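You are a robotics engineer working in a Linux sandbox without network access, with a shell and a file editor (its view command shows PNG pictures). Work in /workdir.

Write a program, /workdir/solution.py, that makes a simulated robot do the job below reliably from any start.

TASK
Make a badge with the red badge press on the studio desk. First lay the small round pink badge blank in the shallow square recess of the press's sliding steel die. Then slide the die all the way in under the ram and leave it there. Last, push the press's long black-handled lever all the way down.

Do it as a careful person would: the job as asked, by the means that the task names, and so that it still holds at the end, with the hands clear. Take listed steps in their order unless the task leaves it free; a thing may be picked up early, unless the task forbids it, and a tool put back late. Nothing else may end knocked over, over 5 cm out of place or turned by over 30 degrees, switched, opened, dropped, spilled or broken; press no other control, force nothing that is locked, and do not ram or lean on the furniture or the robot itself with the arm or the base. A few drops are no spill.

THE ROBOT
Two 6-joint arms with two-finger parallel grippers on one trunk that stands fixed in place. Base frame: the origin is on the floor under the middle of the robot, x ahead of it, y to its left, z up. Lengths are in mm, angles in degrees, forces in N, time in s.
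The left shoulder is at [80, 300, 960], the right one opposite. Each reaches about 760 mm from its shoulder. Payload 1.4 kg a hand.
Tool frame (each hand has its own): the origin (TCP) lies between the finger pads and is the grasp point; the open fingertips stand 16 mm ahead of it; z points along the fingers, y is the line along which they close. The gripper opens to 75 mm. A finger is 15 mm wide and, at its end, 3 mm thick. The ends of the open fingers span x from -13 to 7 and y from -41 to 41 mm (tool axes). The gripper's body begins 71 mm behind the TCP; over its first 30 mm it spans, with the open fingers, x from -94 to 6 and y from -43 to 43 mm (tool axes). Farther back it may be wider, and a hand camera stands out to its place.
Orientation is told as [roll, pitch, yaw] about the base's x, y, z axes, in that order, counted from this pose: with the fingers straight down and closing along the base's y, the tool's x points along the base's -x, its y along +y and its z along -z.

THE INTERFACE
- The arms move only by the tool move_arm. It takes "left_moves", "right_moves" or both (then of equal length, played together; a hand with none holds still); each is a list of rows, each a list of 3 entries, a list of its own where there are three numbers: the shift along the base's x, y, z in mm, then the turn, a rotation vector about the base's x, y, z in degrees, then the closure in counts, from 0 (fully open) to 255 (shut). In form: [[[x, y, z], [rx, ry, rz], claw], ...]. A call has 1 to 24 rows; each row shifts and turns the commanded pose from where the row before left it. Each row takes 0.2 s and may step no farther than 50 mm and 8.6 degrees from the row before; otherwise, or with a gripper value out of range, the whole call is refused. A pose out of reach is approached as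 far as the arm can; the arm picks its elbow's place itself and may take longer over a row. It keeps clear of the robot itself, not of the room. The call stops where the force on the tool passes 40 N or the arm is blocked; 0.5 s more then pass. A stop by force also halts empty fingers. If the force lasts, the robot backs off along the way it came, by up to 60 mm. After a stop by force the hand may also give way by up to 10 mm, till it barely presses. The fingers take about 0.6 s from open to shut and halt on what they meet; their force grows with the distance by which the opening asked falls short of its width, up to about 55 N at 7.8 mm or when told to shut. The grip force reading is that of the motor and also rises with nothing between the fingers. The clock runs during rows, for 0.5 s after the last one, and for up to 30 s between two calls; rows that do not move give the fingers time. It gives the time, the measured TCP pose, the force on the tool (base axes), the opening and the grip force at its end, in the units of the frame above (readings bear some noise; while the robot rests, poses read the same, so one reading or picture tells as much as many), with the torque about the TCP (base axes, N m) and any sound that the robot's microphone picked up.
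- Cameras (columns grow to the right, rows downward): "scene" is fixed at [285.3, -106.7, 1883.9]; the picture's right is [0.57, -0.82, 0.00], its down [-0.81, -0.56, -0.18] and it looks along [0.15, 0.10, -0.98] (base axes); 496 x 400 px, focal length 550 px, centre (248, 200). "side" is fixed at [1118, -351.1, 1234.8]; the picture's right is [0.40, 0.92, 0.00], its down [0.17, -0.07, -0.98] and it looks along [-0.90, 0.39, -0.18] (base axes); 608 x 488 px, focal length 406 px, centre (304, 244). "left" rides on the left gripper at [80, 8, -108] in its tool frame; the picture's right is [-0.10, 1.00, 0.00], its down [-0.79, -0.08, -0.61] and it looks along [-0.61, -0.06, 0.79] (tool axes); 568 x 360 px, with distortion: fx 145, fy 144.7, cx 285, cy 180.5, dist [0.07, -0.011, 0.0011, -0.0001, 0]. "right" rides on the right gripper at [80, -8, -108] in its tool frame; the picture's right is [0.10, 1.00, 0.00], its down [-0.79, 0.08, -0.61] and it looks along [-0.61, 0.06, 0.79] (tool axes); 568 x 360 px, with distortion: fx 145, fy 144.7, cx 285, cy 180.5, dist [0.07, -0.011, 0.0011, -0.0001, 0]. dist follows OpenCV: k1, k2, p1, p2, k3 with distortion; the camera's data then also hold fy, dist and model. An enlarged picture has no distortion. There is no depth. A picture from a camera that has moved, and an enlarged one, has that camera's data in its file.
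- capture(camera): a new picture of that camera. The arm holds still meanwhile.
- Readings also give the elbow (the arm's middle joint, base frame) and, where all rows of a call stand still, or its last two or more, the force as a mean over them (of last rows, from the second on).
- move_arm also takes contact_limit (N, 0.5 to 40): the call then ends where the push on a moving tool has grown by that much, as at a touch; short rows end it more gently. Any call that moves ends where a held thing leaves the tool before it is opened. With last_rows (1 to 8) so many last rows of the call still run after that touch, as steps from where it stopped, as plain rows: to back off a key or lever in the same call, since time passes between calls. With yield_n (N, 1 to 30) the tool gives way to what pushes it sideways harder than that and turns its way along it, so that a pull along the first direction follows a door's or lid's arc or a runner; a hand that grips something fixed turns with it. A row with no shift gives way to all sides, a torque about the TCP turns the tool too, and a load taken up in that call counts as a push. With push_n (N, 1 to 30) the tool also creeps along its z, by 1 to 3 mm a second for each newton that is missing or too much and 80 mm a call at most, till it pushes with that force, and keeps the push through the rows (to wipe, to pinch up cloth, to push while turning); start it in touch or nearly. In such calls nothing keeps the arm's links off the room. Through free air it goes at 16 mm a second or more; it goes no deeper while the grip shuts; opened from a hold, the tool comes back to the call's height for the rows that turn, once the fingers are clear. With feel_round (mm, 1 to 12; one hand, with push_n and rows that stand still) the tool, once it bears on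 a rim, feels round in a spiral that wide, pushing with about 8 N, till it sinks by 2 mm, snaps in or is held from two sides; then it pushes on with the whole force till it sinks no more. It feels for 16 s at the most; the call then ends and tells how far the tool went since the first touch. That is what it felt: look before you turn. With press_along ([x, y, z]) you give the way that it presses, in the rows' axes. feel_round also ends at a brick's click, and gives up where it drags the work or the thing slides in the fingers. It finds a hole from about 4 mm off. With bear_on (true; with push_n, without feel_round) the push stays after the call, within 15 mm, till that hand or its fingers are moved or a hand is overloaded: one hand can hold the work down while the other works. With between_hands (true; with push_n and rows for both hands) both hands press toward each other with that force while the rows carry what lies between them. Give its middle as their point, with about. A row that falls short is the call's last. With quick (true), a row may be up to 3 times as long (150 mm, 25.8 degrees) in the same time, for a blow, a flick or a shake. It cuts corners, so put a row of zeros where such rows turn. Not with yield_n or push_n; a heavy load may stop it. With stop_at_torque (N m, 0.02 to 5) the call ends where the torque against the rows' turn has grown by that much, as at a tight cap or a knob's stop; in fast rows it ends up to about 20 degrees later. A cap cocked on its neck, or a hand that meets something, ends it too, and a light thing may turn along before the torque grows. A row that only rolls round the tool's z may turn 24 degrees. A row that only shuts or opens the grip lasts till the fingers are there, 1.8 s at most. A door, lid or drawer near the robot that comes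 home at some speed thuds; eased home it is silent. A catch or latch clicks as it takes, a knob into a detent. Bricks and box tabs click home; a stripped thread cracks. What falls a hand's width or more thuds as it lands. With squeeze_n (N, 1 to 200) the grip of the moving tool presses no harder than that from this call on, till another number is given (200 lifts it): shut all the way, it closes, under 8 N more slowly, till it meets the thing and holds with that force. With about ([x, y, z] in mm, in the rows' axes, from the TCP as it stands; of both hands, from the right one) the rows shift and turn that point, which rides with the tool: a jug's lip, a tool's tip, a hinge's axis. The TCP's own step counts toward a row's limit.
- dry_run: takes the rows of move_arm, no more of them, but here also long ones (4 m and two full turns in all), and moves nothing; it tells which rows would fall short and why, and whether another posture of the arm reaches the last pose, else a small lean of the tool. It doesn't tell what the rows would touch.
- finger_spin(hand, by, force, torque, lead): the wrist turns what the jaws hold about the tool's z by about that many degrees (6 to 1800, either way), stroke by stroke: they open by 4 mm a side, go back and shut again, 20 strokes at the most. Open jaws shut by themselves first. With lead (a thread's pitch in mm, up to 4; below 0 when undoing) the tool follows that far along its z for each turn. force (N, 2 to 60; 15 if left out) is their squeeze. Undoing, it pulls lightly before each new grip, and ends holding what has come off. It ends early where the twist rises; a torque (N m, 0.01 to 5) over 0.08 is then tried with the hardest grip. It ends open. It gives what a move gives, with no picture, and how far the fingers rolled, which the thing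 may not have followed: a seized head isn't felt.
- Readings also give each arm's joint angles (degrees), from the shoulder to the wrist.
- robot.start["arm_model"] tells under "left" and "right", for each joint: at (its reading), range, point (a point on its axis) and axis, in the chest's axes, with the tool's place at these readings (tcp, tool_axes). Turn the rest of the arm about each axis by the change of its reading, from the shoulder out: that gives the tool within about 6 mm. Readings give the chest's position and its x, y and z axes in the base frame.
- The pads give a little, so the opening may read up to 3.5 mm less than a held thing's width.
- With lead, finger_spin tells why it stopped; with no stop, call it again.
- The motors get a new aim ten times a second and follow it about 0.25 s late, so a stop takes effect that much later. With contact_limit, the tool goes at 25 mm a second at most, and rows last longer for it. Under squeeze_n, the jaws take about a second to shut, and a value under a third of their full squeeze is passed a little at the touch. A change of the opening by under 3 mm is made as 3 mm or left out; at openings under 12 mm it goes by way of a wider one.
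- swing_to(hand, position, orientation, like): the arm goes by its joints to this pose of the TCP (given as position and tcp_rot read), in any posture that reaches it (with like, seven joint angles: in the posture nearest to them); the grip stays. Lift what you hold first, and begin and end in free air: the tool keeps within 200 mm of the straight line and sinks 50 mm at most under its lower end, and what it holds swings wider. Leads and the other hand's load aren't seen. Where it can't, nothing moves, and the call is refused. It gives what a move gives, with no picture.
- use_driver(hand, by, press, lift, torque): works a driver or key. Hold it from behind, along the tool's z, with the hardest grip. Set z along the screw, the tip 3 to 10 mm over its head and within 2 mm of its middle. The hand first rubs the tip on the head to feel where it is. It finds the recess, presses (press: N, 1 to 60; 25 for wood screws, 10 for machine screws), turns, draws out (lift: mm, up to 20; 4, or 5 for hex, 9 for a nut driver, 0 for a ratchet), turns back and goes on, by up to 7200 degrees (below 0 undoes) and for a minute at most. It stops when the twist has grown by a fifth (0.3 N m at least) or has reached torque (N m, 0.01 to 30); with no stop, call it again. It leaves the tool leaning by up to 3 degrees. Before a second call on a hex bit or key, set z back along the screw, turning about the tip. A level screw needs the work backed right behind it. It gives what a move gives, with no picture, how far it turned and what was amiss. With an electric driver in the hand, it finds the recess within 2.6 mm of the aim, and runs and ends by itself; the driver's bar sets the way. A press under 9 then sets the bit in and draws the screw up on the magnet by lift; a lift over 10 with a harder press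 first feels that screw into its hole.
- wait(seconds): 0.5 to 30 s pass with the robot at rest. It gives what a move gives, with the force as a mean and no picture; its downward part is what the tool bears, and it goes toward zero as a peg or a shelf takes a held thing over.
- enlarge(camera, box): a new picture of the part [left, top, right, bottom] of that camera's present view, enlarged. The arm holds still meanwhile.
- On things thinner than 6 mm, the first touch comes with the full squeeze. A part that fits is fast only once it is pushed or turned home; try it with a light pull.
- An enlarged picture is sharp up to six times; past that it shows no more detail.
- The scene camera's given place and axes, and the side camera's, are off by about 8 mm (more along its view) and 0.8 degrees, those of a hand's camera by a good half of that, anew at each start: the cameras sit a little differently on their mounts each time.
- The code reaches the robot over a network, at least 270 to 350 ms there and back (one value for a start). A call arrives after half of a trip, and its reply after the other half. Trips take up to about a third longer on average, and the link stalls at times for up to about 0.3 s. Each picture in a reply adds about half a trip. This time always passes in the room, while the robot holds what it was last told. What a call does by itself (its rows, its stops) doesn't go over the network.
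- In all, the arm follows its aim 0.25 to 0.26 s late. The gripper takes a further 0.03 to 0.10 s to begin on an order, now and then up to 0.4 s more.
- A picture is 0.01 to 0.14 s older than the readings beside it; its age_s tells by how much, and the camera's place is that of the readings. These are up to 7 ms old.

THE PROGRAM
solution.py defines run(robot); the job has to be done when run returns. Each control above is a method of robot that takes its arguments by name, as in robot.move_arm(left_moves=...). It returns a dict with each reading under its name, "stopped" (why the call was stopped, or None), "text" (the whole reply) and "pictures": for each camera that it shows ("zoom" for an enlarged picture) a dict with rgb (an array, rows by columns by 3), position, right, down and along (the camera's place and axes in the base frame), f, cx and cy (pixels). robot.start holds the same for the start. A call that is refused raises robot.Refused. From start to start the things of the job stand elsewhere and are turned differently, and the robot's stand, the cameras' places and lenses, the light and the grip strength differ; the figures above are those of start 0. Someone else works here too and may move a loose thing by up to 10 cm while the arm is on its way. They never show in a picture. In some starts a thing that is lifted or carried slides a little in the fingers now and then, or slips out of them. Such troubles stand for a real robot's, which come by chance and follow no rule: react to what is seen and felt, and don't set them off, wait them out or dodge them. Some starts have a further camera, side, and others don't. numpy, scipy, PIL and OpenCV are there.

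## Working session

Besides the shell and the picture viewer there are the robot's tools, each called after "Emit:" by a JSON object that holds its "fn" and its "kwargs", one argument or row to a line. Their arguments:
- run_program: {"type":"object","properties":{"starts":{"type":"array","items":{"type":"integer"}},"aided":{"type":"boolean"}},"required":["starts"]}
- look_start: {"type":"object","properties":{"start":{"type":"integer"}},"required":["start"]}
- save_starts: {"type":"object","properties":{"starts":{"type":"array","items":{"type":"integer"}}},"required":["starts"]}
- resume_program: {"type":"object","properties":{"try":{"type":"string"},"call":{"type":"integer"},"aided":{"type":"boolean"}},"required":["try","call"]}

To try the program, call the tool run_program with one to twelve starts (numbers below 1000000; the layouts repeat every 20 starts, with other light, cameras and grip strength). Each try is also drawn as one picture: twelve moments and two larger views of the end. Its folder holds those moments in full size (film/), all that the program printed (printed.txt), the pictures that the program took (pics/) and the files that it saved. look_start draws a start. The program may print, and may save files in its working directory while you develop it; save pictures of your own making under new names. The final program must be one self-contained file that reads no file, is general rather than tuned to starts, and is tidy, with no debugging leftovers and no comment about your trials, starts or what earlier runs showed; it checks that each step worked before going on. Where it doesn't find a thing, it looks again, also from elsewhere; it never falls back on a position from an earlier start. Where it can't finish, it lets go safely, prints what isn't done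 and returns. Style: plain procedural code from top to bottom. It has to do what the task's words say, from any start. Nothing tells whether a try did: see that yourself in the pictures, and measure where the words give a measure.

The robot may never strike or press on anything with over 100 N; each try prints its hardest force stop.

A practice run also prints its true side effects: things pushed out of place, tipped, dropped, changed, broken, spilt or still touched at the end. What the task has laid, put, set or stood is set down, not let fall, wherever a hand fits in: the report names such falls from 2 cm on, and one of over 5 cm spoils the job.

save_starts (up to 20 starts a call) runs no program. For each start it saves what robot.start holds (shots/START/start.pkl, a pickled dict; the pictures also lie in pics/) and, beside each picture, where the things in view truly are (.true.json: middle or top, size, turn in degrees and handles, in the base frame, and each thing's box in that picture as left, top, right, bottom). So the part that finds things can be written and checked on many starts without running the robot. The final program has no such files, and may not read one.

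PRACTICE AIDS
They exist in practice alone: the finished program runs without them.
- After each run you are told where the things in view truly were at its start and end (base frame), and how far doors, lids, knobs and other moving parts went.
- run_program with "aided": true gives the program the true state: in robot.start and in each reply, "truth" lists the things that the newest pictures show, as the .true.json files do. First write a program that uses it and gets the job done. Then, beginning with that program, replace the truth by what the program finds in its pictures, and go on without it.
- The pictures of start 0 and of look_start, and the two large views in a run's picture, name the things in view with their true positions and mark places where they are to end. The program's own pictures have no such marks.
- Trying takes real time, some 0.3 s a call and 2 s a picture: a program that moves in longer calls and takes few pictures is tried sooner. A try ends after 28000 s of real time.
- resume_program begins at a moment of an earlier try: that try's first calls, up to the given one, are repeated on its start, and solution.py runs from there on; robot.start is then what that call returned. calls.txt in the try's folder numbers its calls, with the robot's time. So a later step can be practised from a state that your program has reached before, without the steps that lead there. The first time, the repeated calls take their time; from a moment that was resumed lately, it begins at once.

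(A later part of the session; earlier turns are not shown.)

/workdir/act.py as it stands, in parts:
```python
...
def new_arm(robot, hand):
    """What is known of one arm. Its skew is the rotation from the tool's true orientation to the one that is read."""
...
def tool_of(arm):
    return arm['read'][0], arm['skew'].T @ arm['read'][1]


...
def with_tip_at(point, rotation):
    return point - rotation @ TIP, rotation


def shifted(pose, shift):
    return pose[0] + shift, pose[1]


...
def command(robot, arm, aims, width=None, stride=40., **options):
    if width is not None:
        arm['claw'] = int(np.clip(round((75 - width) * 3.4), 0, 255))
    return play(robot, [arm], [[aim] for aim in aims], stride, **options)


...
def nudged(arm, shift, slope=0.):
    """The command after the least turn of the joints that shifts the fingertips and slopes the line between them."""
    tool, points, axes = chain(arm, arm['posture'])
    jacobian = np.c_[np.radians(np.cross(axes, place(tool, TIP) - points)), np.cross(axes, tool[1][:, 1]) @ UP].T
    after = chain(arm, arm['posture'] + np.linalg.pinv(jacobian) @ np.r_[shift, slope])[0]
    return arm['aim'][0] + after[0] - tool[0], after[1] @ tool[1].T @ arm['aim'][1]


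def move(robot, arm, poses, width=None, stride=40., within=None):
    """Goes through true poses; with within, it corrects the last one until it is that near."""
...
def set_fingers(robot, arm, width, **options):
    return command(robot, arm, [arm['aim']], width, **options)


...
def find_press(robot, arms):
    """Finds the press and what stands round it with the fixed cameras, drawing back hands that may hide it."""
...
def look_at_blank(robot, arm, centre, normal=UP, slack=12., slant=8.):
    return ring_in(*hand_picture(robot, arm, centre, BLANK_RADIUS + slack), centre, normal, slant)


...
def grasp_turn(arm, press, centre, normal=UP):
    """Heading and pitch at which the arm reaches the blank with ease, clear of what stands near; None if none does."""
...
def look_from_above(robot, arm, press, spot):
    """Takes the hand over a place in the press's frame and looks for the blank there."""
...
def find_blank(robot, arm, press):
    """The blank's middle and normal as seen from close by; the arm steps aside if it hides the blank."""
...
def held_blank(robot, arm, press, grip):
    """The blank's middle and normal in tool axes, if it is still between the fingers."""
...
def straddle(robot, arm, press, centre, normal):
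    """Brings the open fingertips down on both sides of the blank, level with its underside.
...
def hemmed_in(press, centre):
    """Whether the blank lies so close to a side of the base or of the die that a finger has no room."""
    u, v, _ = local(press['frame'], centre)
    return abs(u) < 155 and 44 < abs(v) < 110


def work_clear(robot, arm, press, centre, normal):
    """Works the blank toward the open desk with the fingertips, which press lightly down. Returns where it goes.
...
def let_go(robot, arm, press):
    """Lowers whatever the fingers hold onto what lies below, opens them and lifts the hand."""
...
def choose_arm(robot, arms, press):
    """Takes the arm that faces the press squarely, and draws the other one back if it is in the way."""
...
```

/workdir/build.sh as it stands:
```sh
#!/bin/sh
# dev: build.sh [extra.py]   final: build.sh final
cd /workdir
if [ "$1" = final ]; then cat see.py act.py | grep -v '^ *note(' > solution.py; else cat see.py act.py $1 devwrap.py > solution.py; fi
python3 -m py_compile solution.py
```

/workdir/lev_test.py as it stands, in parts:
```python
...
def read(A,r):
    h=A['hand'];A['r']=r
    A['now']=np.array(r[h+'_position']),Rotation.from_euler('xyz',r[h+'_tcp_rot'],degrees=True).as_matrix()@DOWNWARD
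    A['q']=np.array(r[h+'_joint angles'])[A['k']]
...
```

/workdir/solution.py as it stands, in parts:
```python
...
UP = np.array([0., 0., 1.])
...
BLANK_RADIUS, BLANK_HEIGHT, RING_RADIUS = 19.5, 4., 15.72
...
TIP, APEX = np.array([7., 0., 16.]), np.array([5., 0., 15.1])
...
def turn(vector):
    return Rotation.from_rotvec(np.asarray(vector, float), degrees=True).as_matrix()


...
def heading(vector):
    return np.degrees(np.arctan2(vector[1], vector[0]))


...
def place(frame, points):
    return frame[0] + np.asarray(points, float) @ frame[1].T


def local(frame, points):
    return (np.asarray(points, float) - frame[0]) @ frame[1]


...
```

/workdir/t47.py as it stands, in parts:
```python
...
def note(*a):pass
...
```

```bash
cd /workdir && cat see.py; ls runs/064_start1031/pics | grep png | tr '\n' ' '
```

```text
"""Makes a badge: lays the blank in the die's recess, slides the die under the ram, pushes the lever down.

Lengths are in mm, angles in degrees, forces in N. A pose or frame is a pair (position, rotation matrix).
The press frame has its origin under the middle of the base, u along the slide, v to the left and z up.
"""
import cv2
import numpy as np
from scipy.optimize import least_squares
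from scipy.spatial.transform import Rotation

UP = np.array([0., 0., 1.])
DOWNWARD = np.diag([-1., 1., -1.])

# The things of the job.
BLANK_RADIUS, BLANK_HEIGHT, RING_RADIUS = 19.5, 4., 15.72
DIE_U, DIE_TOP, DIE_TRAVEL = -80.15, 39.95, 115.
RECESS_U, RECESS_DEPTH, RECESS_PLAY = -79.9, 3., 1.1
KNOB_U, KNOB_TOP = -135.15, 61.9
PIVOT_U, PIVOT_Z, LEVER_LENGTH = 102., 190., 231.
LEVER_UP, LEVER_DOWN = 55., 3.8  # the lever's rise at rest, and with the ram on the blank
FULL_PUSH = 32.  # on the lever's handle, for the ram to crimp the blank
RED, STEEL, BLACK, WOOD, NOTHING = range(5)

# In tool axes: the corner on which a forward-leaning fingertip touches down, and its end as the hand's camera sees it.
TIP, APEX = np.array([7., 0., 16.]), np.array([5., 0., 15.1])
# In tool axes: where the wrist bends.
WRIST = np.array([-44., 0., -240.])
# The joints' stiffness in N mm/rad, from the shoulder to the wrist.
STIFFNESS = np.array([80e3, 80e3, 80e3, 10e3, 10e3, 10e3])
# The most that a push may bend a joint, and hold the tool back from its command, before the arm counts as blocked.
MOST_GIVE, MOST_LAG = 8.3, 120.
# The elbow's angle when the arm is stretched.
STRETCHED = 14.
# A turn of the joints that takes the hand a little up, and is wider than the play that their friction leaves.
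DETOUR = np.array([1., -3.5, 2.5, -2., 0., 0.])
# The fingers' opening round the blank, their flattest lean at the desk, and how deep they take the lever's handle.
OPENING, FLATTEST, GRIP_DEPTH = 54., 50., 12.


# ---------------------------------------------------------------- geometry

def turn(vector):
    return Rotation.from_rotvec(np.asarray(vector, float), degrees=True).as_matrix()


def twist(rotation):
    return Rotation.from_matrix(rotation).as_rotvec(degrees=True)


def length(vector):
    return np.linalg.norm(vector, axis=-1)


def unit(vector):
    return vector / np.maximum(length(vector), 1e-9)[..., None]


def heading(vector):
    return np.degrees(np.arctan2(vector[1], vector[0]))


def tilt_to(normal):
    """The shortest rotation that takes the vertical to this normal."""
    axis = np.cross(UP, normal)
    return turn(axis / max(length(axis), 1e-15) * np.degrees(np.arctan2(length(axis), normal[2])))


def place(frame, points):
    return frame[0] + np.asarray(points, float) @ frame[1].T


def local(frame, points):
    return (np.asarray(points, float) - frame[0]) @ frame[1]


def circle(centre, normal, radius, angles):
    flat = np.c_[np.cos(angles), np.sin(angles), 0 * angles]
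    return centre + np.multiply.outer(radius, flat @ tilt_to(normal).T)


# ---------------------------------------------------------------- pictures

def eye_of(picture):
    """The camera's pose; its axes are the picture's right, down and along."""
    u, _, vt = np.linalg.svd(np.array([picture['right'], picture['down'], picture['along']]).T)
    return np.array(picture['position'], float), u @ vt


def pixels(picture, eye, points):
    seen = local(eye, points)
    xy = seen[..., :2] / np.maximum(seen[..., 2:], 1e-3)
    if 'dist' in picture:
        r2 = np.minimum((xy ** 2).sum(-1, keepdims=True), 6.)
        xy = xy * (1 + picture['dist'][0] * r2 + picture['dist'][1] * r2 ** 2)
    return xy * [picture['f'], picture.get('fy', picture['f'])] + [picture['cx'] - .5, picture['cy'] - .5]


def ray_of(picture, eye, pixel):
    """The line of sight through a pixel of a picture that has no distortion."""
    xy = (np.asarray(pixel) + .5 - [picture['cx'], picture['cy']]) / picture['f']
    return unit(eye[1] @ np.r_[xy, 1.])


def inside(picture, px, margin=2):
    rows, columns = picture['rgb'].shape[:2]
    return ((px > margin) & (px < np.array([columns, rows]) - 1 - margin)).all(-1)


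def sample(image, px):
    grid = px.reshape(len(px), -1, 2).astype(np.float32)
    values = cv2.remap(image, grid[..., 0], grid[..., 1], cv2.INTER_LINEAR, borderMode=cv2.BORDER_REPLICATE)
    return values.reshape(px.shape[:-1])


def channels(picture):
    """Redness, in which the desk is neutral, and brightness."""
    rgb = picture['rgb'].astype(np.float32)
    return rgb @ np.float32([1, -2, 1]), rgb.mean(2)


def pinkness(rgb):
    logs = np.log(rgb.astype(np.float32) + 5)
    red, blue = logs[..., 0] - logs[..., 1], logs[..., 2] - logs[..., 1]
    return np.clip(np.minimum(np.minimum(red - .15, .95 - red), blue + .48) / .16, 0, 1)


def top_view(picture, eye, image, height, corner, size, step):
    """The image laid out on a level plane; columns run along x and rows along y."""
    x, y = np.meshgrid(corner[0] + step * np.arange(size[0]), corner[1] + step * np.arange(size[1]))
    points = np.stack([x, y, np.full(x.shape, height)], -1)
    px = pixels(picture, eye, points)
    return sample(image, px) * (inside(picture, px, 0) & (unit(points - eye[0]) @ eye[1][:, 2] > .35))


# ---------------------------------------------------------------- seeing the press

def press_parts(slide):
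    """Boxes (low corner, high corner, rounding, colour, outline points per edge) and upright posts."""
    die = DIE_U + slide
    boxes = [((-140, -75, 0), (140, 75, 16), 4, RED, (90, 50, 6)),
             ((-130.1, 36.4, 16), (70.5, 44.15, 24), 1, STEEL, (70, 3, 2)),
             ((-130.1, -44.15, 16), (70.5, -36.4, 24), 1, STEEL, (70, 3, 2)),
             ((die - 33.65, -33.65, 16), (die + 33.65, 33.65, DIE_TOP), 2, STEEL, (30, 30, 8)),
             ((die - 62.05, -11.7, 28), (die - 33.65, 11.7, 38), 1.5, BLACK, (10, 8, 2)),
             ((81, -21.7, 16), (125, 21.7, 190), 4, RED, (8, 8, 30)),
             ((15.3, -21.9, 115.6), (85, 21.9, 150), 4, RED, (12, 8, 8))]
    posts = [(KNOB_U + slide, 7.8, 38, KNOB_TOP, BLACK), (35, 24, 60, 80, STEEL), (35, 8, 80, 180, STEEL)]
    return boxes, posts


def first_hit(parts, origin, rays, skip=-1):
    """Distance to, and colour of, the first part that each ray meets."""
    rays = np.where(np.abs(rays) < 1e-9, 1e-9, rays)
    far = np.where(rays[:, 2] < 0, -origin[2] / rays[:, 2], 1e6)
    colour = np.where(rays[:, 2] < 0, WOOD, NOTHING)
    spans = []
    for low, high, _, kind, _ in parts[0]:
        a, b = (low - origin) / rays, (high - origin) / rays
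        spans.append((np.minimum(a, b).max(1), np.maximum(a, b).min(1), kind))
    for u, radius, bottom, top, kind in parts[1]:
        offset, square = origin[:2] - [u, 0], (rays[:, :2] ** 2).sum(1)
        middle = -rays[:, :2] @ offset / square
        half = np.sqrt(np.maximum(middle ** 2 - (offset @ offset - radius ** 2) / square, 0))
        a, b = (bottom - origin[2]) / rays[:, 2], (top - origin[2]) / rays[:, 2]
        spans.append((np.maximum(middle - half, np.minimum(a, b)), np.minimum(middle + half, np.maximum(a, b)), kind))
    for number, (near, back, kind) in enumerate(spans):
        hit = (near < back) & (near > 0) & (near < far) & (skip != number)
        far, colour = np.where(hit, near, far), np.where(hit, kind, colour)
    return far, colour


def outline(parts, origin):
    """Points on the parts' outlines as seen from origin, with outward normals, part numbers and colours."""
    pieces = []

    def add(points, normals, number, kind, keep):
        pieces.append((points[keep], normals[keep], np.full(keep.sum(), number), np.full(keep.sum(), kind)))

    for number, (low, high, rounding, kind, counts) in enumerate(parts[0]):
        ends = {-1: np.array(low) + rounding, 1: np.array(high) - rounding}
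        for axis, a, b in ((0, 1, 2), (1, 0, 2), (2, 0, 1)):
            for side_a, side_b in ((-1, -1), (-1, 1), (1, -1), (1, 1)):
                if kind == STEEL and (axis == 2 or side_b < 0 or origin[2] < high[2]):
                    continue
                points = np.linspace(ends[-1], ends[1], 2 * counts[axis] + 1)[1::2]
                points[:, a], points[:, b] = ends[side_a][a], ends[side_b][b]
                normals = unit(np.cross(np.eye(3)[axis], points - origin))
                normals *= np.sign(normals[:, a] * side_a + normals[:, b] * side_b)[:, None]
                keep = (normals[:, a] * side_a >= 0) & (normals[:, b] * side_b >= 0)
                add(points + rounding * normals, normals, number, kind, keep)
    u, radius, bottom, top, kind = parts[1][0]
    towards = (origin - [u, 0, 0]) * [1, 1, 0]
    sine = min(radius / length(towards), 1)
    for side in (-1, 1):
        normal = unit(towards) * sine + side * np.cross(UP, unit(towards)) * np.sqrt(1 - sine ** 2)
        points = np.linspace([u, 0, bottom + 3], [u, 0, top - 3], 10) + radius * normal
        add(points, np.tile(normal, (10, 1)), len(parts[0]), kind, np.ones(10, bool))
    radial = circle(0, UP, 1., np.linspace(0, 2 * np.pi, 24, endpoint=False))
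    points = [u, 0, top - 1] + (radius - 1) * radial
    normals = unit(np.cross(np.cross(UP, radial), points - origin))
    normals *= np.sign((normals * (radial + UP)).sum(1))[:, None]
    add(points + normals, normals, len(parts[0]), kind, ((normals * radial).sum(1) >= 0) & (normals[:, 2] >= 0))
    return [np.concatenate(column) for column in zip(*pieces)]


def visible_edges(picture, eye, parts):
    """The outline points in view, their normals, what changes outward (1 redder, -1 less red, 2 brighter) and
    which of them slide with the die."""
    points, normals, numbers, kinds = outline(parts, eye[0])
    px = pixels(picture, eye, points)
    keep = inside(picture, px, 4) & (unit(points - eye[0]) @ eye[1][:, 2] > .3)
    if 'hidden' in picture:
        keep &= sample(picture['hidden'], px) < .5
    behind = []
    for offset in (-1.5, 0, 1.5, 3):
        far, colour = first_hit(parts, eye[0], unit(points + offset * normals - eye[0]), numbers)
        keep &= far > length(points - eye[0]) - 2
        behind.append(colour)
    back = behind[2]
    change = np.select([(kinds != RED) & (back == RED), (kinds == RED) & (back == WOOD),
                        (kinds == BLACK) & ((back == STEEL) | (back == WOOD))], [1, -1, 2])
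    keep &= (behind[1] == back) & (behind[3] == back) & (change != 0)
    return points[keep], normals[keep], change[keep], np.isin(numbers[keep], (3, 4, 7))


def trace_edges(picture, eye, points, normals, change, reach):
    """Where the picture shows each edge within reach pixels, the direction across it, and whether it does."""
    red, light = channels(picture)
    if reach > 6:
        red = 120 * red / (light + 25)
    px = pixels(picture, eye, points)
    along = unit(pixels(picture, eye, points + .2 * np.cross(normals, unit(points - eye[0]))) - px)
    across = along[:, ::-1] * [1, -1]
    across *= np.sign((across * (pixels(picture, eye, points + .2 * normals) - px)).sum(1))[:, None]
    steps = np.arange(-reach - 3, reach + 3.01, .5)
    grid = (px[:, None, None] + steps[:, None, None] * across[:, None, None]
            + np.arange(-2, 3)[:, None] * along[:, None, None])
    profile = np.where((change == 2)[:, None], sample(light, grid).mean(2),
                       sample(red, grid).mean(2) * np.sign(change)[:, None])
    taps = np.arange(-6, 7) * .5
    kernel = taps * np.exp(-taps ** 2 / 2.88)
    slope = cv2.filter2D(profile.astype(np.float32), -1, np.float32(kernel / (kernel @ taps))[None])[:, 6:-6]
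    steps = steps[6:-6]
    best = np.argmax(slope * np.exp(-.5 * (steps / reach) ** 2), 1)
    peak = np.clip(best, 1, len(steps) - 2)
    a, b, c = (slope[np.arange(len(peak)), peak + k] for k in (-1, 0, 1))
    offset = steps[peak] + .5 * np.clip((a - c) / np.minimum(2 * (a - 2 * b + c), -1e-6), -1, 1)
    return px + offset[:, None] * across, across, (best == peak) & (b > 2.5)


def aim_at_press(picture, eye, parts, span):
    """Turns the camera by up to span degrees so that the model lies best on the picture."""
    points, normals, change, _ = visible_edges(picture, eye, parts)
    points, normals, change = points[change != 2], normals[change != 2], change[change != 2]
    if len(points) < 20:
        return eye
    red, light = channels(picture)
    distance = np.median(length(points - eye[0]))
    image = cv2.GaussianBlur(red / (light + 25), (0, 0), max(1.5 * picture['f'] / distance, .7))
    pairs = np.stack([points + 3 * normals, points - 3 * normals], 1)
    angles = np.arange(-span, span + .01, np.degrees(2.5 / distance))
    best = (-1, eye)
    for spin in Rotation.from_rotvec([(a, b, c) for a in angles for b in angles for c in (-5, -2.5, 0, 2.5, 5)],
                                     degrees=True).as_matrix():
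        px = pixels(picture, (eye[0], eye[1] @ spin), pairs)
        values = sample(image, px)
        score = (np.tanh(3 * (values[:, 0] - values[:, 1]) * change) * inside(picture, px).all(1)).mean()
        if score > best[0]:
            best = (score, (eye[0], eye[1] @ spin))
    return best[1]


def fit_press(picture, camera, frame, slide, reaches, span=0, level=0.):
    """Fits the press's model to a picture. Returns its frame, the die's slide and the share of the edges that fit."""
    eye = local(frame, camera[0]), frame[1].T @ camera[1]
    if span:
        eye = aim_at_press(picture, eye, press_parts(slide), span)
    for reach in reaches:
        points, normals, change, sliding = visible_edges(picture, eye, press_parts(slide))
        if len(points) < 40:
            return frame, slide, 0.
        found, across, good = trace_edges(picture, eye, points, normals, change, reach)
        pivot = points.mean(0)

        def moved_eye(x):
            spin = turn(x[:3])
            return pivot + spin @ (eye[0] - pivot) + x[3:6], spin @ eye[1]

        def misses(x):
            trial = moved_eye(x)
            px = pixels(picture, trial, points + np.outer(sliding, [x[6] * (reach < 6), 0, 0]))
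            slant = np.degrees(camera[1] @ trial[1].T @ UP)[:2]
            return np.r_[((px - found) * across).sum(1)[good], .3 * x, np.tile(slant * level, 20)]

        fit = least_squares(misses, np.zeros(7), loss='cauchy', f_scale=max(reach / 6, .5))
        eye, slide = moved_eye(fit.x), slide + fit.x[6]
    fits = np.zeros(len(points), bool)
    fits[good] = np.abs(fit.fun[:good.sum()]) < 1
    rotation = camera[1] @ eye[1].T
    share = min(fits.mean(), .2 + fits[sliding].sum() / max(sliding.sum(), 20))
    return (camera[0] - rotation @ eye[0], rotation), slide, share


def press_guesses(picture, palest):
    """Frames in which the red base, with the steel die on it, matches a picture from afar; the best come first."""
    red, light = channels(picture)
    image = np.clip((red / (light + 25) - palest) / palest, 0, 1)
    step, corner = 5., np.array([0., -900.])
    x, y = np.meshgrid(*[step * np.arange(-36, 37)] * 2)
    matches = []
    for height in np.arange(650., 851., 40.):
        top = top_view(picture, eye_of(picture), image, height + 20, corner, (220, 360), step)
        for yaw in range(-180, 180, 5):
            u, v, _ = np.tensordot(turn([0, 0, -yaw]), [x, y, 0 * x], 1)
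            pattern = np.select([(abs(u - DIE_U) < 38) & (abs(v) < 44), (abs(u) < 140) & (abs(v) < 75),
                                 (abs(u) < 165) & (abs(v) < 100)], [-1.5, 1., -1.])
            scores = cv2.filter2D(top, -1, np.float32(pattern))
            row, column = np.unravel_index(scores.argmax(), scores.shape)
            matches.append((scores.max(), np.r_[corner + step * np.array([column, row]), height], yaw))
    matches.sort(key=lambda match: -match[0])
    frames = []
    for _, origin, yaw in matches:
        rotation = turn([0, 0, yaw])
        if all(length(origin - other[0]) > 35 or rotation[:, 0] @ other[1][:, 0] < .9 for other in frames):
            frames.append((origin, rotation))
        if len(frames) == 8:
            break
    return frames


def press_from_afar(picture, palest):
    """The best fit of the press to a fixed camera's picture, in which its red is no paler than this."""
    fits = [fit_press(picture, eye_of(picture), guess, 0., (8, 5, 4, 3, 2), level=1.)
            for guess in press_guesses(picture, palest)]
    return max(fits, key=lambda fit: fit[2])


# ---------------------------------------------------------------- seeing the blank

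def blank_guesses(picture, eye, height, count=3):
    """Places at this height where a pink patch of the blank's size shows; the best come first."""
    step, corner = 3., np.array([100., -750.])
    top = top_view(picture, eye, pinkness(picture['rgb']), height, corner, (270, 500), step)
    radius = np.hypot(*np.meshgrid(*[step * np.arange(-13, 14)] * 2))
    disc, rim = radius < 17, (radius > 25) & (radius < 38)
    scores = cv2.filter2D(top, -1, np.float32(disc / disc.sum() - rim / rim.sum()))
    guesses = []
    while len(guesses) < count and scores.max() > .15:
        row, column = np.unravel_index(scores.argmax(), scores.shape)
        guesses.append(np.r_[corner + step * np.array([column, row]), height])
        cv2.circle(scores, (int(column), int(row)), 14, 0, -1)
    return guesses


def match_ring(picture, eye, centre, normal, slant):
    """Searches an enlarged picture for the blank's printed ring, at about this distance and within this slant."""
    distance = local(eye, centre)[2]
    size = RING_RADIUS * picture['f'] / distance
    kernel = cv2.getStructuringElement(cv2.MORPH_ELLIPSE, (int(size / 10) * 2 + 3,) * 2)
    rgb = cv2.GaussianBlur(picture['rgb'].astype(np.float32), (0, 0), .8)
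    ground = cv2.morphologyEx(rgb, cv2.MORPH_CLOSE, kernel)
    dark = np.clip((ground - rgb)[..., 0] / (ground[..., 0] + 10) - .03, 0, .15) / .15 * pinkness(ground)
    shrink = min(24 / size, 1)
    dark = cv2.resize(cv2.dilate(dark, np.ones((int(1.5 / shrink),) * 2)), None, fx=shrink, fy=shrink,
                      interpolation=cv2.INTER_AREA)
    dark = cv2.GaussianBlur(dark, (0, 0), .6)
    angles = np.linspace(0, 2 * np.pi, 90, endpoint=False)
    tilts = np.linspace(-slant, slant, min(int(slant / 2) + 1, 13))
    best = (-1,)
    for scale in (.85, .92, 1., 1.08, 1.17):
        for trial in [turn([a, b, 0]) @ normal for a in tilts for b in tilts]:
            ring = pixels(picture, eye, circle(centre, trial, RING_RADIUS * scale, angles))
            cells = np.clip(np.rint((ring - pixels(picture, eye, centre)) * shrink), -40, 40).astype(int) + 40
            pattern = np.zeros((81, 81), np.float32)
            np.add.at(pattern, (cells[:, 1], cells[:, 0]), 1 / len(angles))
            scores = cv2.filter2D(dark, -1, pattern, borderType=cv2.BORDER_CONSTANT)
            if scores.max() > best[0]:
                best = (scores.max(), np.unravel_index(scores.argmax(), scores.shape)[::-1], scale, trial)
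    _, cell, scale, trial = best
    ray = ray_of(picture, eye, (np.array(cell) + .5) / shrink - .5)
    spin = Rotation.align_vectors([ray], [unit(centre - eye[0])])[0].as_matrix()
    return eye[0] + ray * length(centre - eye[0]) / scale, spin @ trial


def fit_ring(picture, eye, centre, normal, firm=.02):
    """Fits the printed ring. Returns the middle of the blank's top, its normal and the share in view that fits."""
    red = picture['rgb'][..., 0].astype(np.float32)
    angles = np.linspace(0, 2 * np.pi, 120, endpoint=False)
    rows, first = np.arange(len(angles)), normal
    for reach in (2.5, 2., 1.5, 1.):
        radii = RING_RADIUS + np.arange(-reach - 1.5, reach + 1.51, .1)
        grid = pixels(picture, eye, circle(centre, normal, radii, angles)).transpose(1, 0, 2)
        profile = cv2.GaussianBlur(sample(red, grid), (0, 0), 3, sigmaY=.7)
        beside = np.minimum(profile[:, :-30], profile[:, 30:])
        depth = (beside - profile[:, 15:-15]) / (beside + 10)
        dip = np.argmax(depth, 1) + 15
        dip += np.argmin(profile[rows[:, None], dip[:, None] + np.arange(-4, 5)], 1) - 4
        a, b, c = (profile[rows, dip + k] for k in (-2, 0, 2))
        radius = radii[dip] + .2 * np.clip((a - c) / np.maximum(2 * (a - 2 * b + c), 1e-6), -1, 1)
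        shown = inside(picture, grid).all(1)
        if 'hidden' in picture:
            shown &= sample(picture['hidden'], grid[rows, dip]) < .5
        good = shown & (depth.max(1) > .05)
        if good.sum() < 20:
            return centre, normal, 0.
        found = pixels(picture, eye, centre + radius[:, None] * circle(0, normal, 1., angles))[good]
        along = unit(pixels(picture, eye, circle(centre, normal, RING_RADIUS, angles[good] + .01))
                     - pixels(picture, eye, circle(centre, normal, RING_RADIUS, angles[good])))

        def misses(x):
            trial = turn([x[3], x[4], 0]) @ normal
            gaps = pixels(picture, eye, circle(centre + x[:3], trial, RING_RADIUS, angles[good])) - found
            return np.r_[gaps[:, 0] * along[:, 1] - gaps[:, 1] * along[:, 0],
                         np.degrees(trial - first) * firm, x[:3] * .02]

        fit = least_squares(misses, np.zeros(5), loss='cauchy', f_scale=max(reach - .6, .4))
        centre, normal = centre + fit.x[:3], turn([fit.x[3], fit.x[4], 0]) @ normal
    return centre, normal, (np.abs(fit.fun[:-6]) < .8).sum() / max(shown.sum(), 70)


# ---------------------------------------------------------------- seeing the hand

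def hand_hulls(width):
    """Corners, in tool axes, of convex shapes that hold the two fingers and the gripper's body."""
    sections = ((17, -6, 6, 0, 3.5), (-20, -30, 7, -1, 11), (-71, -94, 7, -3, 26))
    fingers = [np.array([[x, side * (width / 2 + y), z] for z, *spans in sections
                         for x in spans[:2] for y in spans[2:]]) for side in (-1, 1)]
    return fingers + [np.array([[x, y, z] for x in (-94, 8) for y in (-50, 50) for z in (-71, -105)])]


def cover(picture, eye, shapes, margin):
    """Marks the pixels behind these convex shapes as hidden."""
    hidden = picture.setdefault('hidden', np.zeros(picture['rgb'].shape[:2], np.float32))
    for corners in shapes:
        hull = cv2.convexHull(np.clip(pixels(picture, eye, corners), -5000, 5000).astype(np.int32))
        cv2.fillConvexPoly(hidden, hull, 1)
        cv2.polylines(hidden, [hull], True, 1, 1 + 2 * margin)


def fingertips(width):
    return np.array([APEX + [0, side * (width / 2 + 1.3), 0] for side in (-1, 1)])


def find_tips(picture, backdrop, eye, tool, width):
    """The fingertips' pixels, told from a like picture with the fingers elsewhere; None where they don't stand out."""
    red, behind = (cv2.GaussianBlur(p['rgb'][..., 0].astype(np.float32), (0, 0), .8) for p in (picture, backdrop))
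    behind = cv2.erode(behind, np.ones((9, 9)))
    expected = pixels(picture, eye, place(tool, fingertips(width)))
    across = unit(expected[1] - expected[0])
    scale = length(expected[1] - expected[0]) / (width + 2.6)
    ahead = across[::-1] * [1, -1]
    ahead *= np.sign(ahead @ (expected.mean(0) - pixels(picture, eye, place(tool, [-10, 0, -10]))))
    px = np.stack(np.meshgrid(np.arange(red.shape[1]), np.arange(red.shape[0])), -1)
    found = []
    for guess in expected:
        forward, sideways = (px - guess) @ ahead / scale, (px - guess) @ across / scale
        window = (np.abs(sideways) < 16) & (forward > -20) & (forward < 16)
        core = window & (red < .55 * behind)
        if core.sum() < 100:
            return None
        dark = np.median(red[core])
        mask = window & (red < .6 * dark + .4 * behind) & (behind > 1.5 * dark)
        _, labels, stats, _ = cv2.connectedComponentsWithStats(np.uint8(mask))
        finger = labels == 1 + np.argmax(stats[1:, cv2.CC_STAT_AREA])
        end = forward[finger].max()
        middle = sideways[finger & (forward > end - 1.2)].mean()
        if behind[np.hypot(forward - end, sideways - middle) < 4].min() < 1.7 * dark:
            return None
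        found.append(guess + scale * (end * ahead + middle * across))
    return np.array(found)


# ---------------------------------------------------------------- seeing what stands round the press

def clutter_in(picture, frame, shapes):
    """Points (u, v) on the outlines of the dark, bulky things on the desk, leaving out these convex shapes."""
    camera = eye_of(picture)
    handle = place(frame, [[u, v, z] for u in (-50, -10) for v in (-60, 60) for z in (360, 400)])
    cover(picture, camera, shapes + [handle], 6)
    eye, step, corner = (local(frame, camera[0]), frame[1].T @ camera[1]), 3., np.array([-450., -450.])
    red, hidden = (top_view(picture, eye, image, 0., corner, (300, 300), step)
                   for image in (picture['rgb'][..., 0].astype(np.float32) + 1, picture['hidden']))
    dark = np.uint8((red > 0) & (red < .4 * np.percentile(red[red > 0], 80)) & (hidden < .5))
    dark = cv2.morphologyEx(dark, cv2.MORPH_OPEN, np.ones((3, 3)))
    outlines = [line[::2, 0] for line in cv2.findContours(dark, cv2.RETR_EXTERNAL, cv2.CHAIN_APPROX_NONE)[0]
                if cv2.contourArea(line) * step ** 2 > 2500]
    return corner + step * np.vstack(outlines + [np.zeros((0, 2))])
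000_left.png 000_right.png 000_scene.png 000_side.png 001_scene.png 004_scene.png 005_zoom.png 007_zoom.png 013_zoom.png 015_zoom.png 021_zoom.png 025_zoom.png 028_zoom.png 030_zoom.png 035_zoom.png 043_left.png 044_zoom.png 050_zoom.png 051_zoom.png 067_zoom.png 068_zoom.png 069_left.png 070_zoom.png 071_zoom.png 073_zoom.png 074_scene.png 075_zoom.png 079_zoom.png 080_zoom.png 094_zoom.png 097_zoom.png 100_zoom.png 102_zoom.png 107_zoom.png 112_left.png 113_zoom.png 114_zoom.png 115_zoom.png 116_scene.png 117_zoom.png 118_zoom.png 119_zoom.png 120_side.png 122_zoom.png 123_zoom.png 124_zoom.png 125_left.png 127_zoom.png 128_zoom.png 129_zoom.png 130_scene.png 131_zoom.png 132_zoom.png 133_zoom.png 134_side.png 136_zoom.png 137_zoom.png 138_zoom.png 142_scene.png 143_scene.png 144_zoom.png 145_zoom.png 146_zoom.png 147_side.png 148_zoom.png 149_zoom.png 151_zoom.png 153_zoom.png 154_left.png 155_zoom.png 156_zoom.png 158_zoom.png 159_scene.png 160_zoom.png 161_zoom.png 162_zoom.png 163_side.png 164_zoom.png 165_zoom.png 167_zoom.png 169_scene.png 170_scene.png 171_zoom.png 172_zoom.png 173_zoom.png 174_side.png 175_zoom.png 176_zoom.png 177_zoom.png 180_zoom.png 182_scene.png 183_scene.png 184_zoom.png 185_zoom.png 186_zoom.png 187_side.png 188_zoom.png 189_zoom.png 190_zoom.png 193_zoom.png 
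```

```bash
cd /workdir && cat > mont.py <<'E'
import sys
from PIL import Image, ImageDraw
run, out, names = sys.argv[1], sys.argv[2], sys.argv[3:]
import glob
W,H=426,270
cols=3
ims=[]
for n in names:
    f=glob.glob(f'runs/{run}/pics/{n}_*.png')[0]
    im=Image.open(f).convert('RGB').resize((W,H))
    ImageDraw.Draw(im).text((4,4),f.split('/')[-1],fill=(255,255,0))
    ims.append(im)
rows=(len(ims)+cols-1)//cols
M=Image.new('RGB',(cols*W,rows*H))
for i,im in enumerate(ims): M.paste(im,((i%cols)*W,(i//cols)*H))
M.save(out)
E
python3 mont.py 064_start1031 m1031a.png 021 028 030 035 043 051 068 080 094 102 107 112; cat devwrap.py; cat x_drop.py
```

```text
# ---- development wrapper (not part of the final program)
import pickle, traceback
_LOG, _OUT = [], []
def _fmt(x):
    if isinstance(x, np.ndarray): return '[' + ' '.join('%.2f' % v for v in x.ravel()) + ']'
    if isinstance(x, (float, np.floating)): return '%.2f' % x
    return str(x)
def note(*a):
    if not _OUT: _OUT.append(open('out.txt', 'w'))
    print('#%d' % (len(_LOG) - 1), *map(_fmt, a), file=_OUT[0], flush=True)
class _Spy:
    def __init__(s, robot): s._r = robot; s.start = robot.start; s.Refused = robot.Refused; _LOG.append(('start', {}, robot.start)); s.last = None
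    def __getattr__(s, name):
        def call(**k):
            r = getattr(s._r, name)(**k); _LOG.append((name, k, r))
            extra = [x[:140] for x in r['text'].split('\n') if x.startswith(('stopped', 'heard')) or 'out of reach' in x]
            if extra: note('  !!', extra)
            t = {t['name']: t for t in r.get('truth') or []}
            if name == 'move_arm' and 'badge blank' in t:
                b = t['badge blank']; now = (b['centre'], b.get('tilt'), t.get('badge press die', {}).get('now'), t.get('badge press lever', {}).get('now'), t.get('badge press', {}).get('centre'))
                if now != s.last: note('  truth', r['clock'], *now)
                s.last = now
            return r
        return call
_run = run
def run(robot):
    try: _run(_Spy(robot))
    except Exception: note(traceback.format_exc()); print(traceback.format_exc()[-300:])
    finally: pickle.dump(_LOG, open('log.pkl', 'wb'))

_carry, _dropped = carry_to_die, []
def carry_to_die(robot, arm, press):
    if _dropped: return _carry(robot, arm, press)
    _dropped.append(1)
    k = int(abs(robot.start['pictures']['scene']['position'][0]) * 10) % 6
    spot = [[-110, 88, 42], [-100, 70, 56], [-95, 52, 56], [-90, 30, 57], [-84, 6, 50], [-115, 100, 34]][k]
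    note('DROP at', spot)
    frame, tool = press['frame'], tool_of(arm)
    way = [[-125, 115, 26]] + ([[-110, 88, 42], [-100, 70, 56]] if spot[1] < 70 else []) + [spot]
    rotation = leaning(die_yaw(arm, press), np.degrees(np.arccos(-tool[1][2, 2]))) if spot[1] < 40 else tool[1]
    move(robot, arm, [with_tip_at(place(frame, s), tool[1] if s is not spot else rotation) for s in way], stride=20., within=3.)
    set_fingers(robot, arm, OPENING)
    return False
```

View /workdir/m1031a.png

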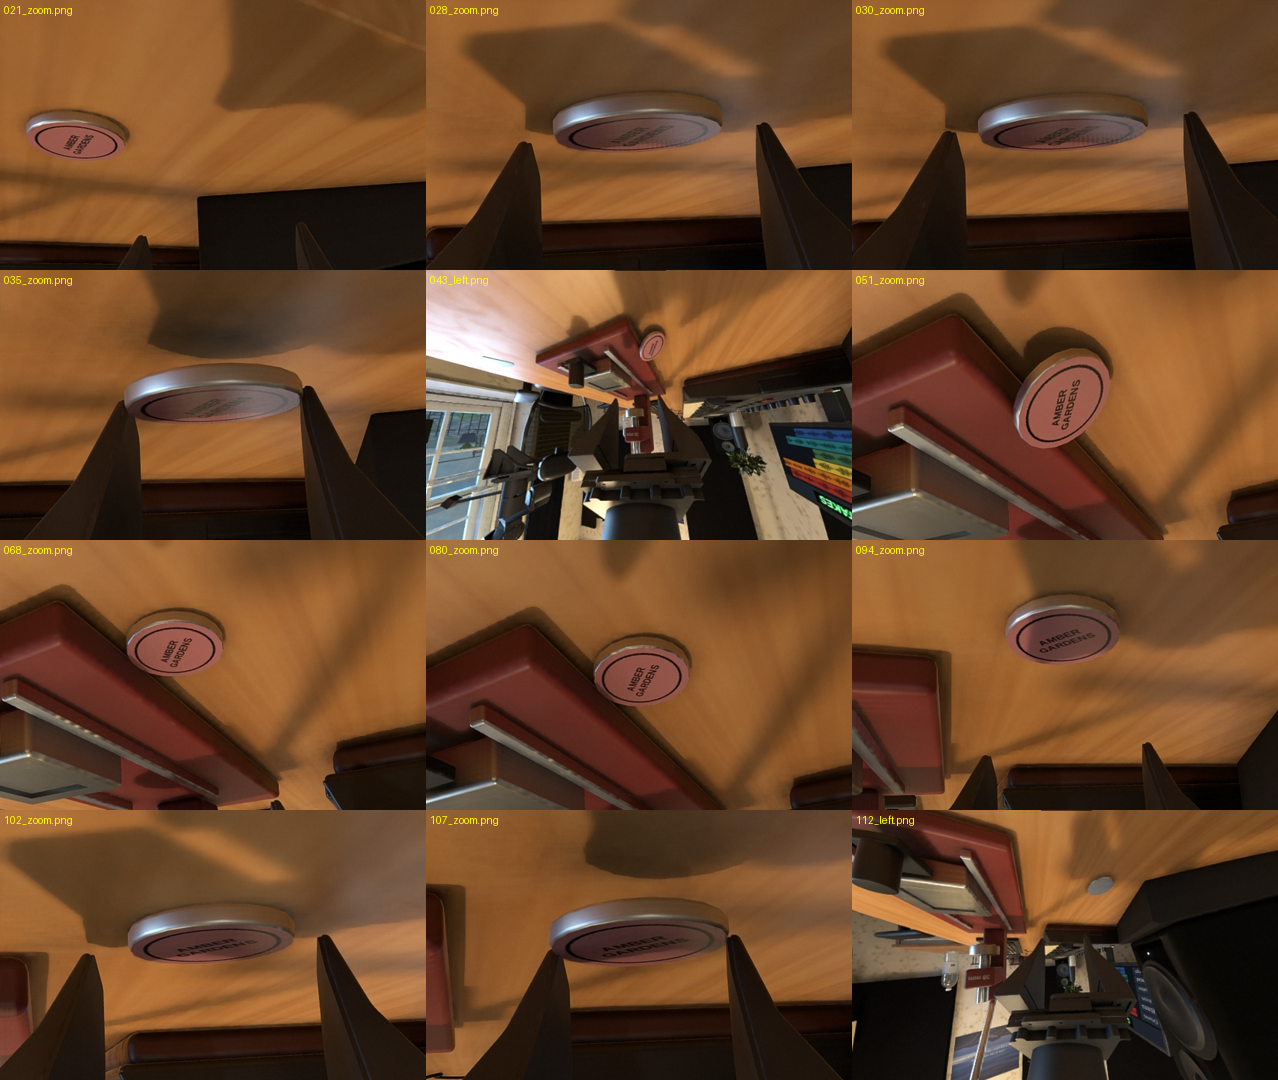

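```bash
cd /workdir && cat > t60.py <<'E'
import glob,re,sys
rows=[]
for f in sorted(glob.glob('runs/0[3-9]*/out.txt')):
    L=open(f).read().split('\n')
    if any('DROP' in l for l in L): continue
    pitch=None; ge=None
    for i,l in enumerate(L):
        if ' turn ' in l and ' pitch ' in l and 'margin' in l: pitch=float(l.split('pitch')[1].split()[0])
        if 'grasp error' in l: ge=l.split('grasp error')[1].split('trail')[0]
        if ' closed ' in l:
            rest=L[i+1:]
            j=next((k for k,x in enumerate(rest) if ' closed ' in x or ' knob ' in x),len(rest))
            seg=rest[:j]
            held=[x for x in seg if ' held ' in x]
            pe=[x for x in seg if 'place error' in x]
            ok=any(' seat ' in x for x in seg) and j<len(rest) and ' knob ' in rest[j]
            rows.append((f.split('/')[1],pitch,ge,l.split('closed')[1],held[0].split('held')[1] if held else None,len(pe),ok))
print(len(rows),sum(r[-1] for r in rows))
for r in rows:
    if not r[-1]: print(*r)
import collections
c=collections.Counter((int(r[1]//6*6),r[-1]) for r in rows if r[1]); print(sorted(c.items()))
E
python3 t60.py
```

```text
31 27
061_start406 42.0  [-1.71 2.41 -0.67] slope 0.09   37.40  [-4.66 -0.09 -2.15] [-0.28 -0.19] 37.40 18 False
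061_start408 44.0  [-0.04 1.19 0.24] slope 0.06   37.70  [-2.61 0.09 -2.88] [0.11 0.04] 37.70 0 False
061_start409 42.0  [0.30 0.85 0.44] slope -0.02   16.80 None 0 False
063_start1017 44.0  [0.65 3.06 -0.42] slope 0.00   16.00 None 0 False
[((24, True), 7), ((30, True), 6), ((36, True), 1), ((42, False), 4), ((42, True), 13)]
```

```bash
cd /workdir && for r in 061_start409 063_start1017 061_start408; do echo == $r; grep -n -B9 -A9 -m1 ' closed ' runs/$r/out.txt | cut -c1-170; done; du -sh runs; ls runs | wc -l; df -h . | tail -1
```

```text
== 061_start409
16-#23 turn 0.00 pitch 42.00 margin 8.00 room 69.79 100.00
17-#26 ring [513.16 66.94 749.28] [-0.05 0.31] share 1.00
18-#26 grasp error [2.54 0.76 7.91] slope 0.21 trail [0.00 0.00 0.00] elbow 106.10
19-#28 ring [512.99 67.04 749.41] [0.03 -0.03] share 1.00
20-#28 grasp error [0.49 -0.46 1.27] slope 0.15 trail [-0.05 0.68 -1.41] elbow 106.20
21-#30 ring [513.17 67.01 749.30] [0.03 -0.01] share 1.00
22-#30 grasp error [0.30 0.85 0.44] slope -0.02 trail [-0.80 0.05 -1.71] elbow 106.40
23-#31   !! ['stopped in row 1 (left hand): the held thing left the tool; the commanded pose is now the measured one']
24-#31   truth 50.00 [492.0, 78.0, 747.0] 0 0.00 -0.00 [559.0, -205.0, 840.0]
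25:#31 closed 16.80
26-#35 blank afar left [495.59 76.37 748.34] 1.00
27-#35 turn 0.00 pitch 42.00 margin 8.00 room 91.26 100.00
28-#38 travel [-271.00 150.13 61.57] miss [-1.92 1.06 -3.73] elbow 116.10
29-#39 ring [496.58 76.11 748.72] [0.03 0.00] share 1.00
30-#39 seat [-168.24 157.70 -38.19] tilt 0.03
31-#39 turn 0.00 pitch 42.00 margin 8.00 room 87.88 100.00
32-#39 turn 0.00 pitch 42.00 margin 8.00 room 87.88 100.00
33-#42 ring [496.67 76.14 749.07] [0.05 0.03] share 1.00
34-#42 grasp error [4.36 -2.28 11.02] slope -0.23 trail [0.00 0.00 0.00] elbow 112.00
== 063_start1017
15-#22 seat [-109.64 170.26 -36.46] tilt 2.95
16-#22 turn 0.00 pitch 44.00 margin 8.00 room 58.31 88.18
17-#22 turn 0.00 pitch 44.00 margin 8.00 room 58.31 88.18
18-#25 ring [609.46 118.15 751.21] [-2.42 1.72] share 1.00
19-#25 grasp error [1.94 -1.52 8.33] slope 0.90 trail [0.00 0.00 0.00] elbow 81.50
20-#27 ring [608.49 118.38 751.23] [0.06 0.11] share 1.00
21-#27 grasp error [0.65 3.06 -0.42] slope 0.00 trail [-1.47 -2.33 0.23] elbow 86.50
22-#28   !! ['stopped in row 1 (left hand): the held thing left the tool; the commanded pose is now the measured one']
23-#28   truth 45.40 [594.0, 125.0, 747.0] 0 0.00 -0.00 [629.0, -134.0, 840.0]
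24:#28 closed 16.00
25-#29   truth 46.70 [594.0, 126.0, 747.0] 0 0.00 -0.00 [629.0, -134.0, 840.0]
26-#32 blank afar left [596.27 124.92 751.74] 1.00
27-#32 turn 0.00 pitch 42.00 margin 8.00 room 60.59 99.39
28-#35 travel [-223.25 156.57 61.57] miss [-0.43 -0.62 -4.04] elbow 92.30
29-#36 ring [595.76 122.99 750.76] [0.03 -0.02] share 1.00
30-#36 seat [-124.39 163.92 -37.86] tilt 0.04
31-#36 turn 0.00 pitch 42.00 margin 8.00 room 58.76 99.46
32-#36 turn 0.00 pitch 42.00 margin 8.00 room 58.76 99.46
33-#39 ring [596.65 125.61 751.08] [0.12 0.05] share 1.00
== 061_start408
11-#19 ring [474.78 -17.40 746.52] [0.28 -0.66] share 1.00
12-#19 seat [-117.41 72.69 -37.69] tilt 0.72
13-#19 turn 0.00 pitch 44.00 margin 8.00 room 39.80 100.00
14-#19 turn 0.00 pitch 44.00 margin 8.00 room 39.80 100.00
15-#22 ring [474.87 -18.34 746.93] [0.24 -0.67] share 1.00
16-#22 grasp error [4.89 -1.12 8.49] slope -0.44 trail [0.00 0.00 0.00] elbow 104.40
17-#24 ring [474.67 -18.92 746.87] [0.03 0.05] share 1.00
18-#24 grasp error [-0.04 1.19 0.24] slope 0.06 trail [-0.43 -0.58 -0.19] elbow 103.50
19-#25   truth 37.60 [469.0, -17.0, 747.0] 0 0.00 -0.00 [559.0, -205.0, 840.0]
20:#25 closed 37.70
21-#26   truth 39.00 [465.0, -14.0, 749.0] 1 0.00 -0.00 [559.0, -205.0, 840.0]
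22-#27   truth 40.30 [470.0, -17.0, 764.0] 0 0.00 -0.00 [559.0, -205.0, 840.0]
23-#28 ring [476.36 -17.78 763.77] [0.11 0.04] share 1.00
24-#28 held [-2.61 0.09 -2.88] [0.11 0.04] 37.70
25-#29   truth 43.60 [582.0, -45.0, 812.0] 2 0.00 -0.00 [559.0, -205.0, 840.0]
26-#30   truth 44.60 [578.0, -44.0, 797.0] 1 0.00 -0.00 [559.0, -205.0, 840.0]
27-#31   !! ['stopped in row 9 (left hand): the held thing left the tool; the commanded pose is now the measured one']
28-#31   truth 47.60 [506.0, -129.0, 787.0] 0 0.00 -0.00 [559.0, -205.0, 840.0]
29-#35 blank afar left [1119.51 -615.08 795.26] 0.00
4.9G	runs
150
/dev/vda        252G  6.8G   75G   9% /
```

```bash
cd /workdir && cat ed.py && cat > x_pick.py <<'E'

import itertools, random
_DX = [0.]
_src = open('/workdir/act.py').read() if False else None
def straddle_with(robot, arm, press, centre, normal, dx):
    _DX[0] = dx
    return straddle(robot, arm, press, centre, normal)
def die_pitch(arm, press): return _PITCH[0]
_PITCH = [48.]
VARIANTS = [(0, 0.), (5, 0.), (0, -1.5), (5, -1.5), (0, 1.5), (5, 1.5)]
def run(robot):
    arms = [new_arm(robot, hand) for hand in ('left', 'right')]
    press = find_press(robot, arms)
    arm = choose_arm(robot, arms, press)
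    seen = find_blank(robot, arm, press)
    home = local(press['frame'], seen[0])
    home[1] = max(home[1], 150); home[0] = min(home[0], -130)
    for n in range(30):
        down, dx = VARIANTS[n % len(VARIANTS)]
        if hemmed_in(press, seen[0]) or grasp_turn(arm, press, seen[0]) is None:
            spot = work_clear(robot, arm, press, *seen)
            seen = look_from_above(robot, arm, press, spot) or find_blank(robot, arm, press)
            continue
        grip = straddle_with(robot, arm, press, *seen, dx)
        result, sunk, held0, held1 = 'nostraddle', 0, None, None
        if grip is not None:
            before = place(tool_of(arm), TIP)
            if down:
                command(robot, arm, [nudged(arm, -down * UP)], stride=3.)
            sunk = (place(tool_of(arm), TIP) - before) @ turn([0, 0, heading(tool_of(arm)[1][:, 2])])
            set_fingers(robot, arm, 0, squeeze_n=15)
            result, width = 'close', arm['width']
            if arm['width'] > 30:
                move(robot, arm, [shifted(tool_of(arm), 16 * UP)], stride=8., within=7.)
                held0 = held_blank(robot, arm, press, (grip[0] * [1, 0, 1], grip[1]))
                result = 'lift'
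                if held0 is not None:
                    tool = tool_of(arm)
                    spot = place(press['frame'], [home[0], home[1], 16])
                    aside = spot + press['frame'][1] @ [-30, -30, 0]
                    ok = move(robot, arm, [with_tip_at(aside, turn([0, 0, -25]) @ tool[1]), with_tip_at(spot, tool[1])], stride=20.)
                    held1 = held_blank(robot, arm, press, held0) if ok else None
                    result = 'ok' if held1 is not None else 'carry'
            note('RESULT', down, dx, result, 'pitch', np.degrees(np.arccos(-tool_of(arm)[1][2, 2])), 'sunk', sunk, 'width', width, 'h0', None if held0 is None else held0[0] - TIP, 'h1', None if held1 is None else held1[0] - TIP)
        spot = local(press['frame'], place(tool_of(arm), TIP)) * [1, 1, 0] + BLANK_HEIGHT * UP
        let_go(robot, arm, press)
        seen = look_at_blank(robot, arm, place(press['frame'], spot), slack=30.) or find_blank(robot, arm, press)
E
cat > mk_pick.sh <<'E'
#!/bin/sh
cd /workdir
./build.sh ${1:-x_pick.py}
sed -i 's/reach = axes @ \[2.5 \/ np.tan(np.radians(2 \* pitch)), 0, BLANK_HEIGHT\]/reach = axes @ [2.5 \/ np.tan(np.radians(2 * pitch)) - _DX[0], 0, BLANK_HEIGHT]/' solution.py
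grep -c '_DX' solution.py
E
chmod +x mk_pick.sh && ./mk_pick.sh
```

```text
def sub(f,a,b):
    s=open(f).read(); assert s.count(a)==1,(a,s.count(a)); open(f,'w').write(s.replace(a,b))
3
```

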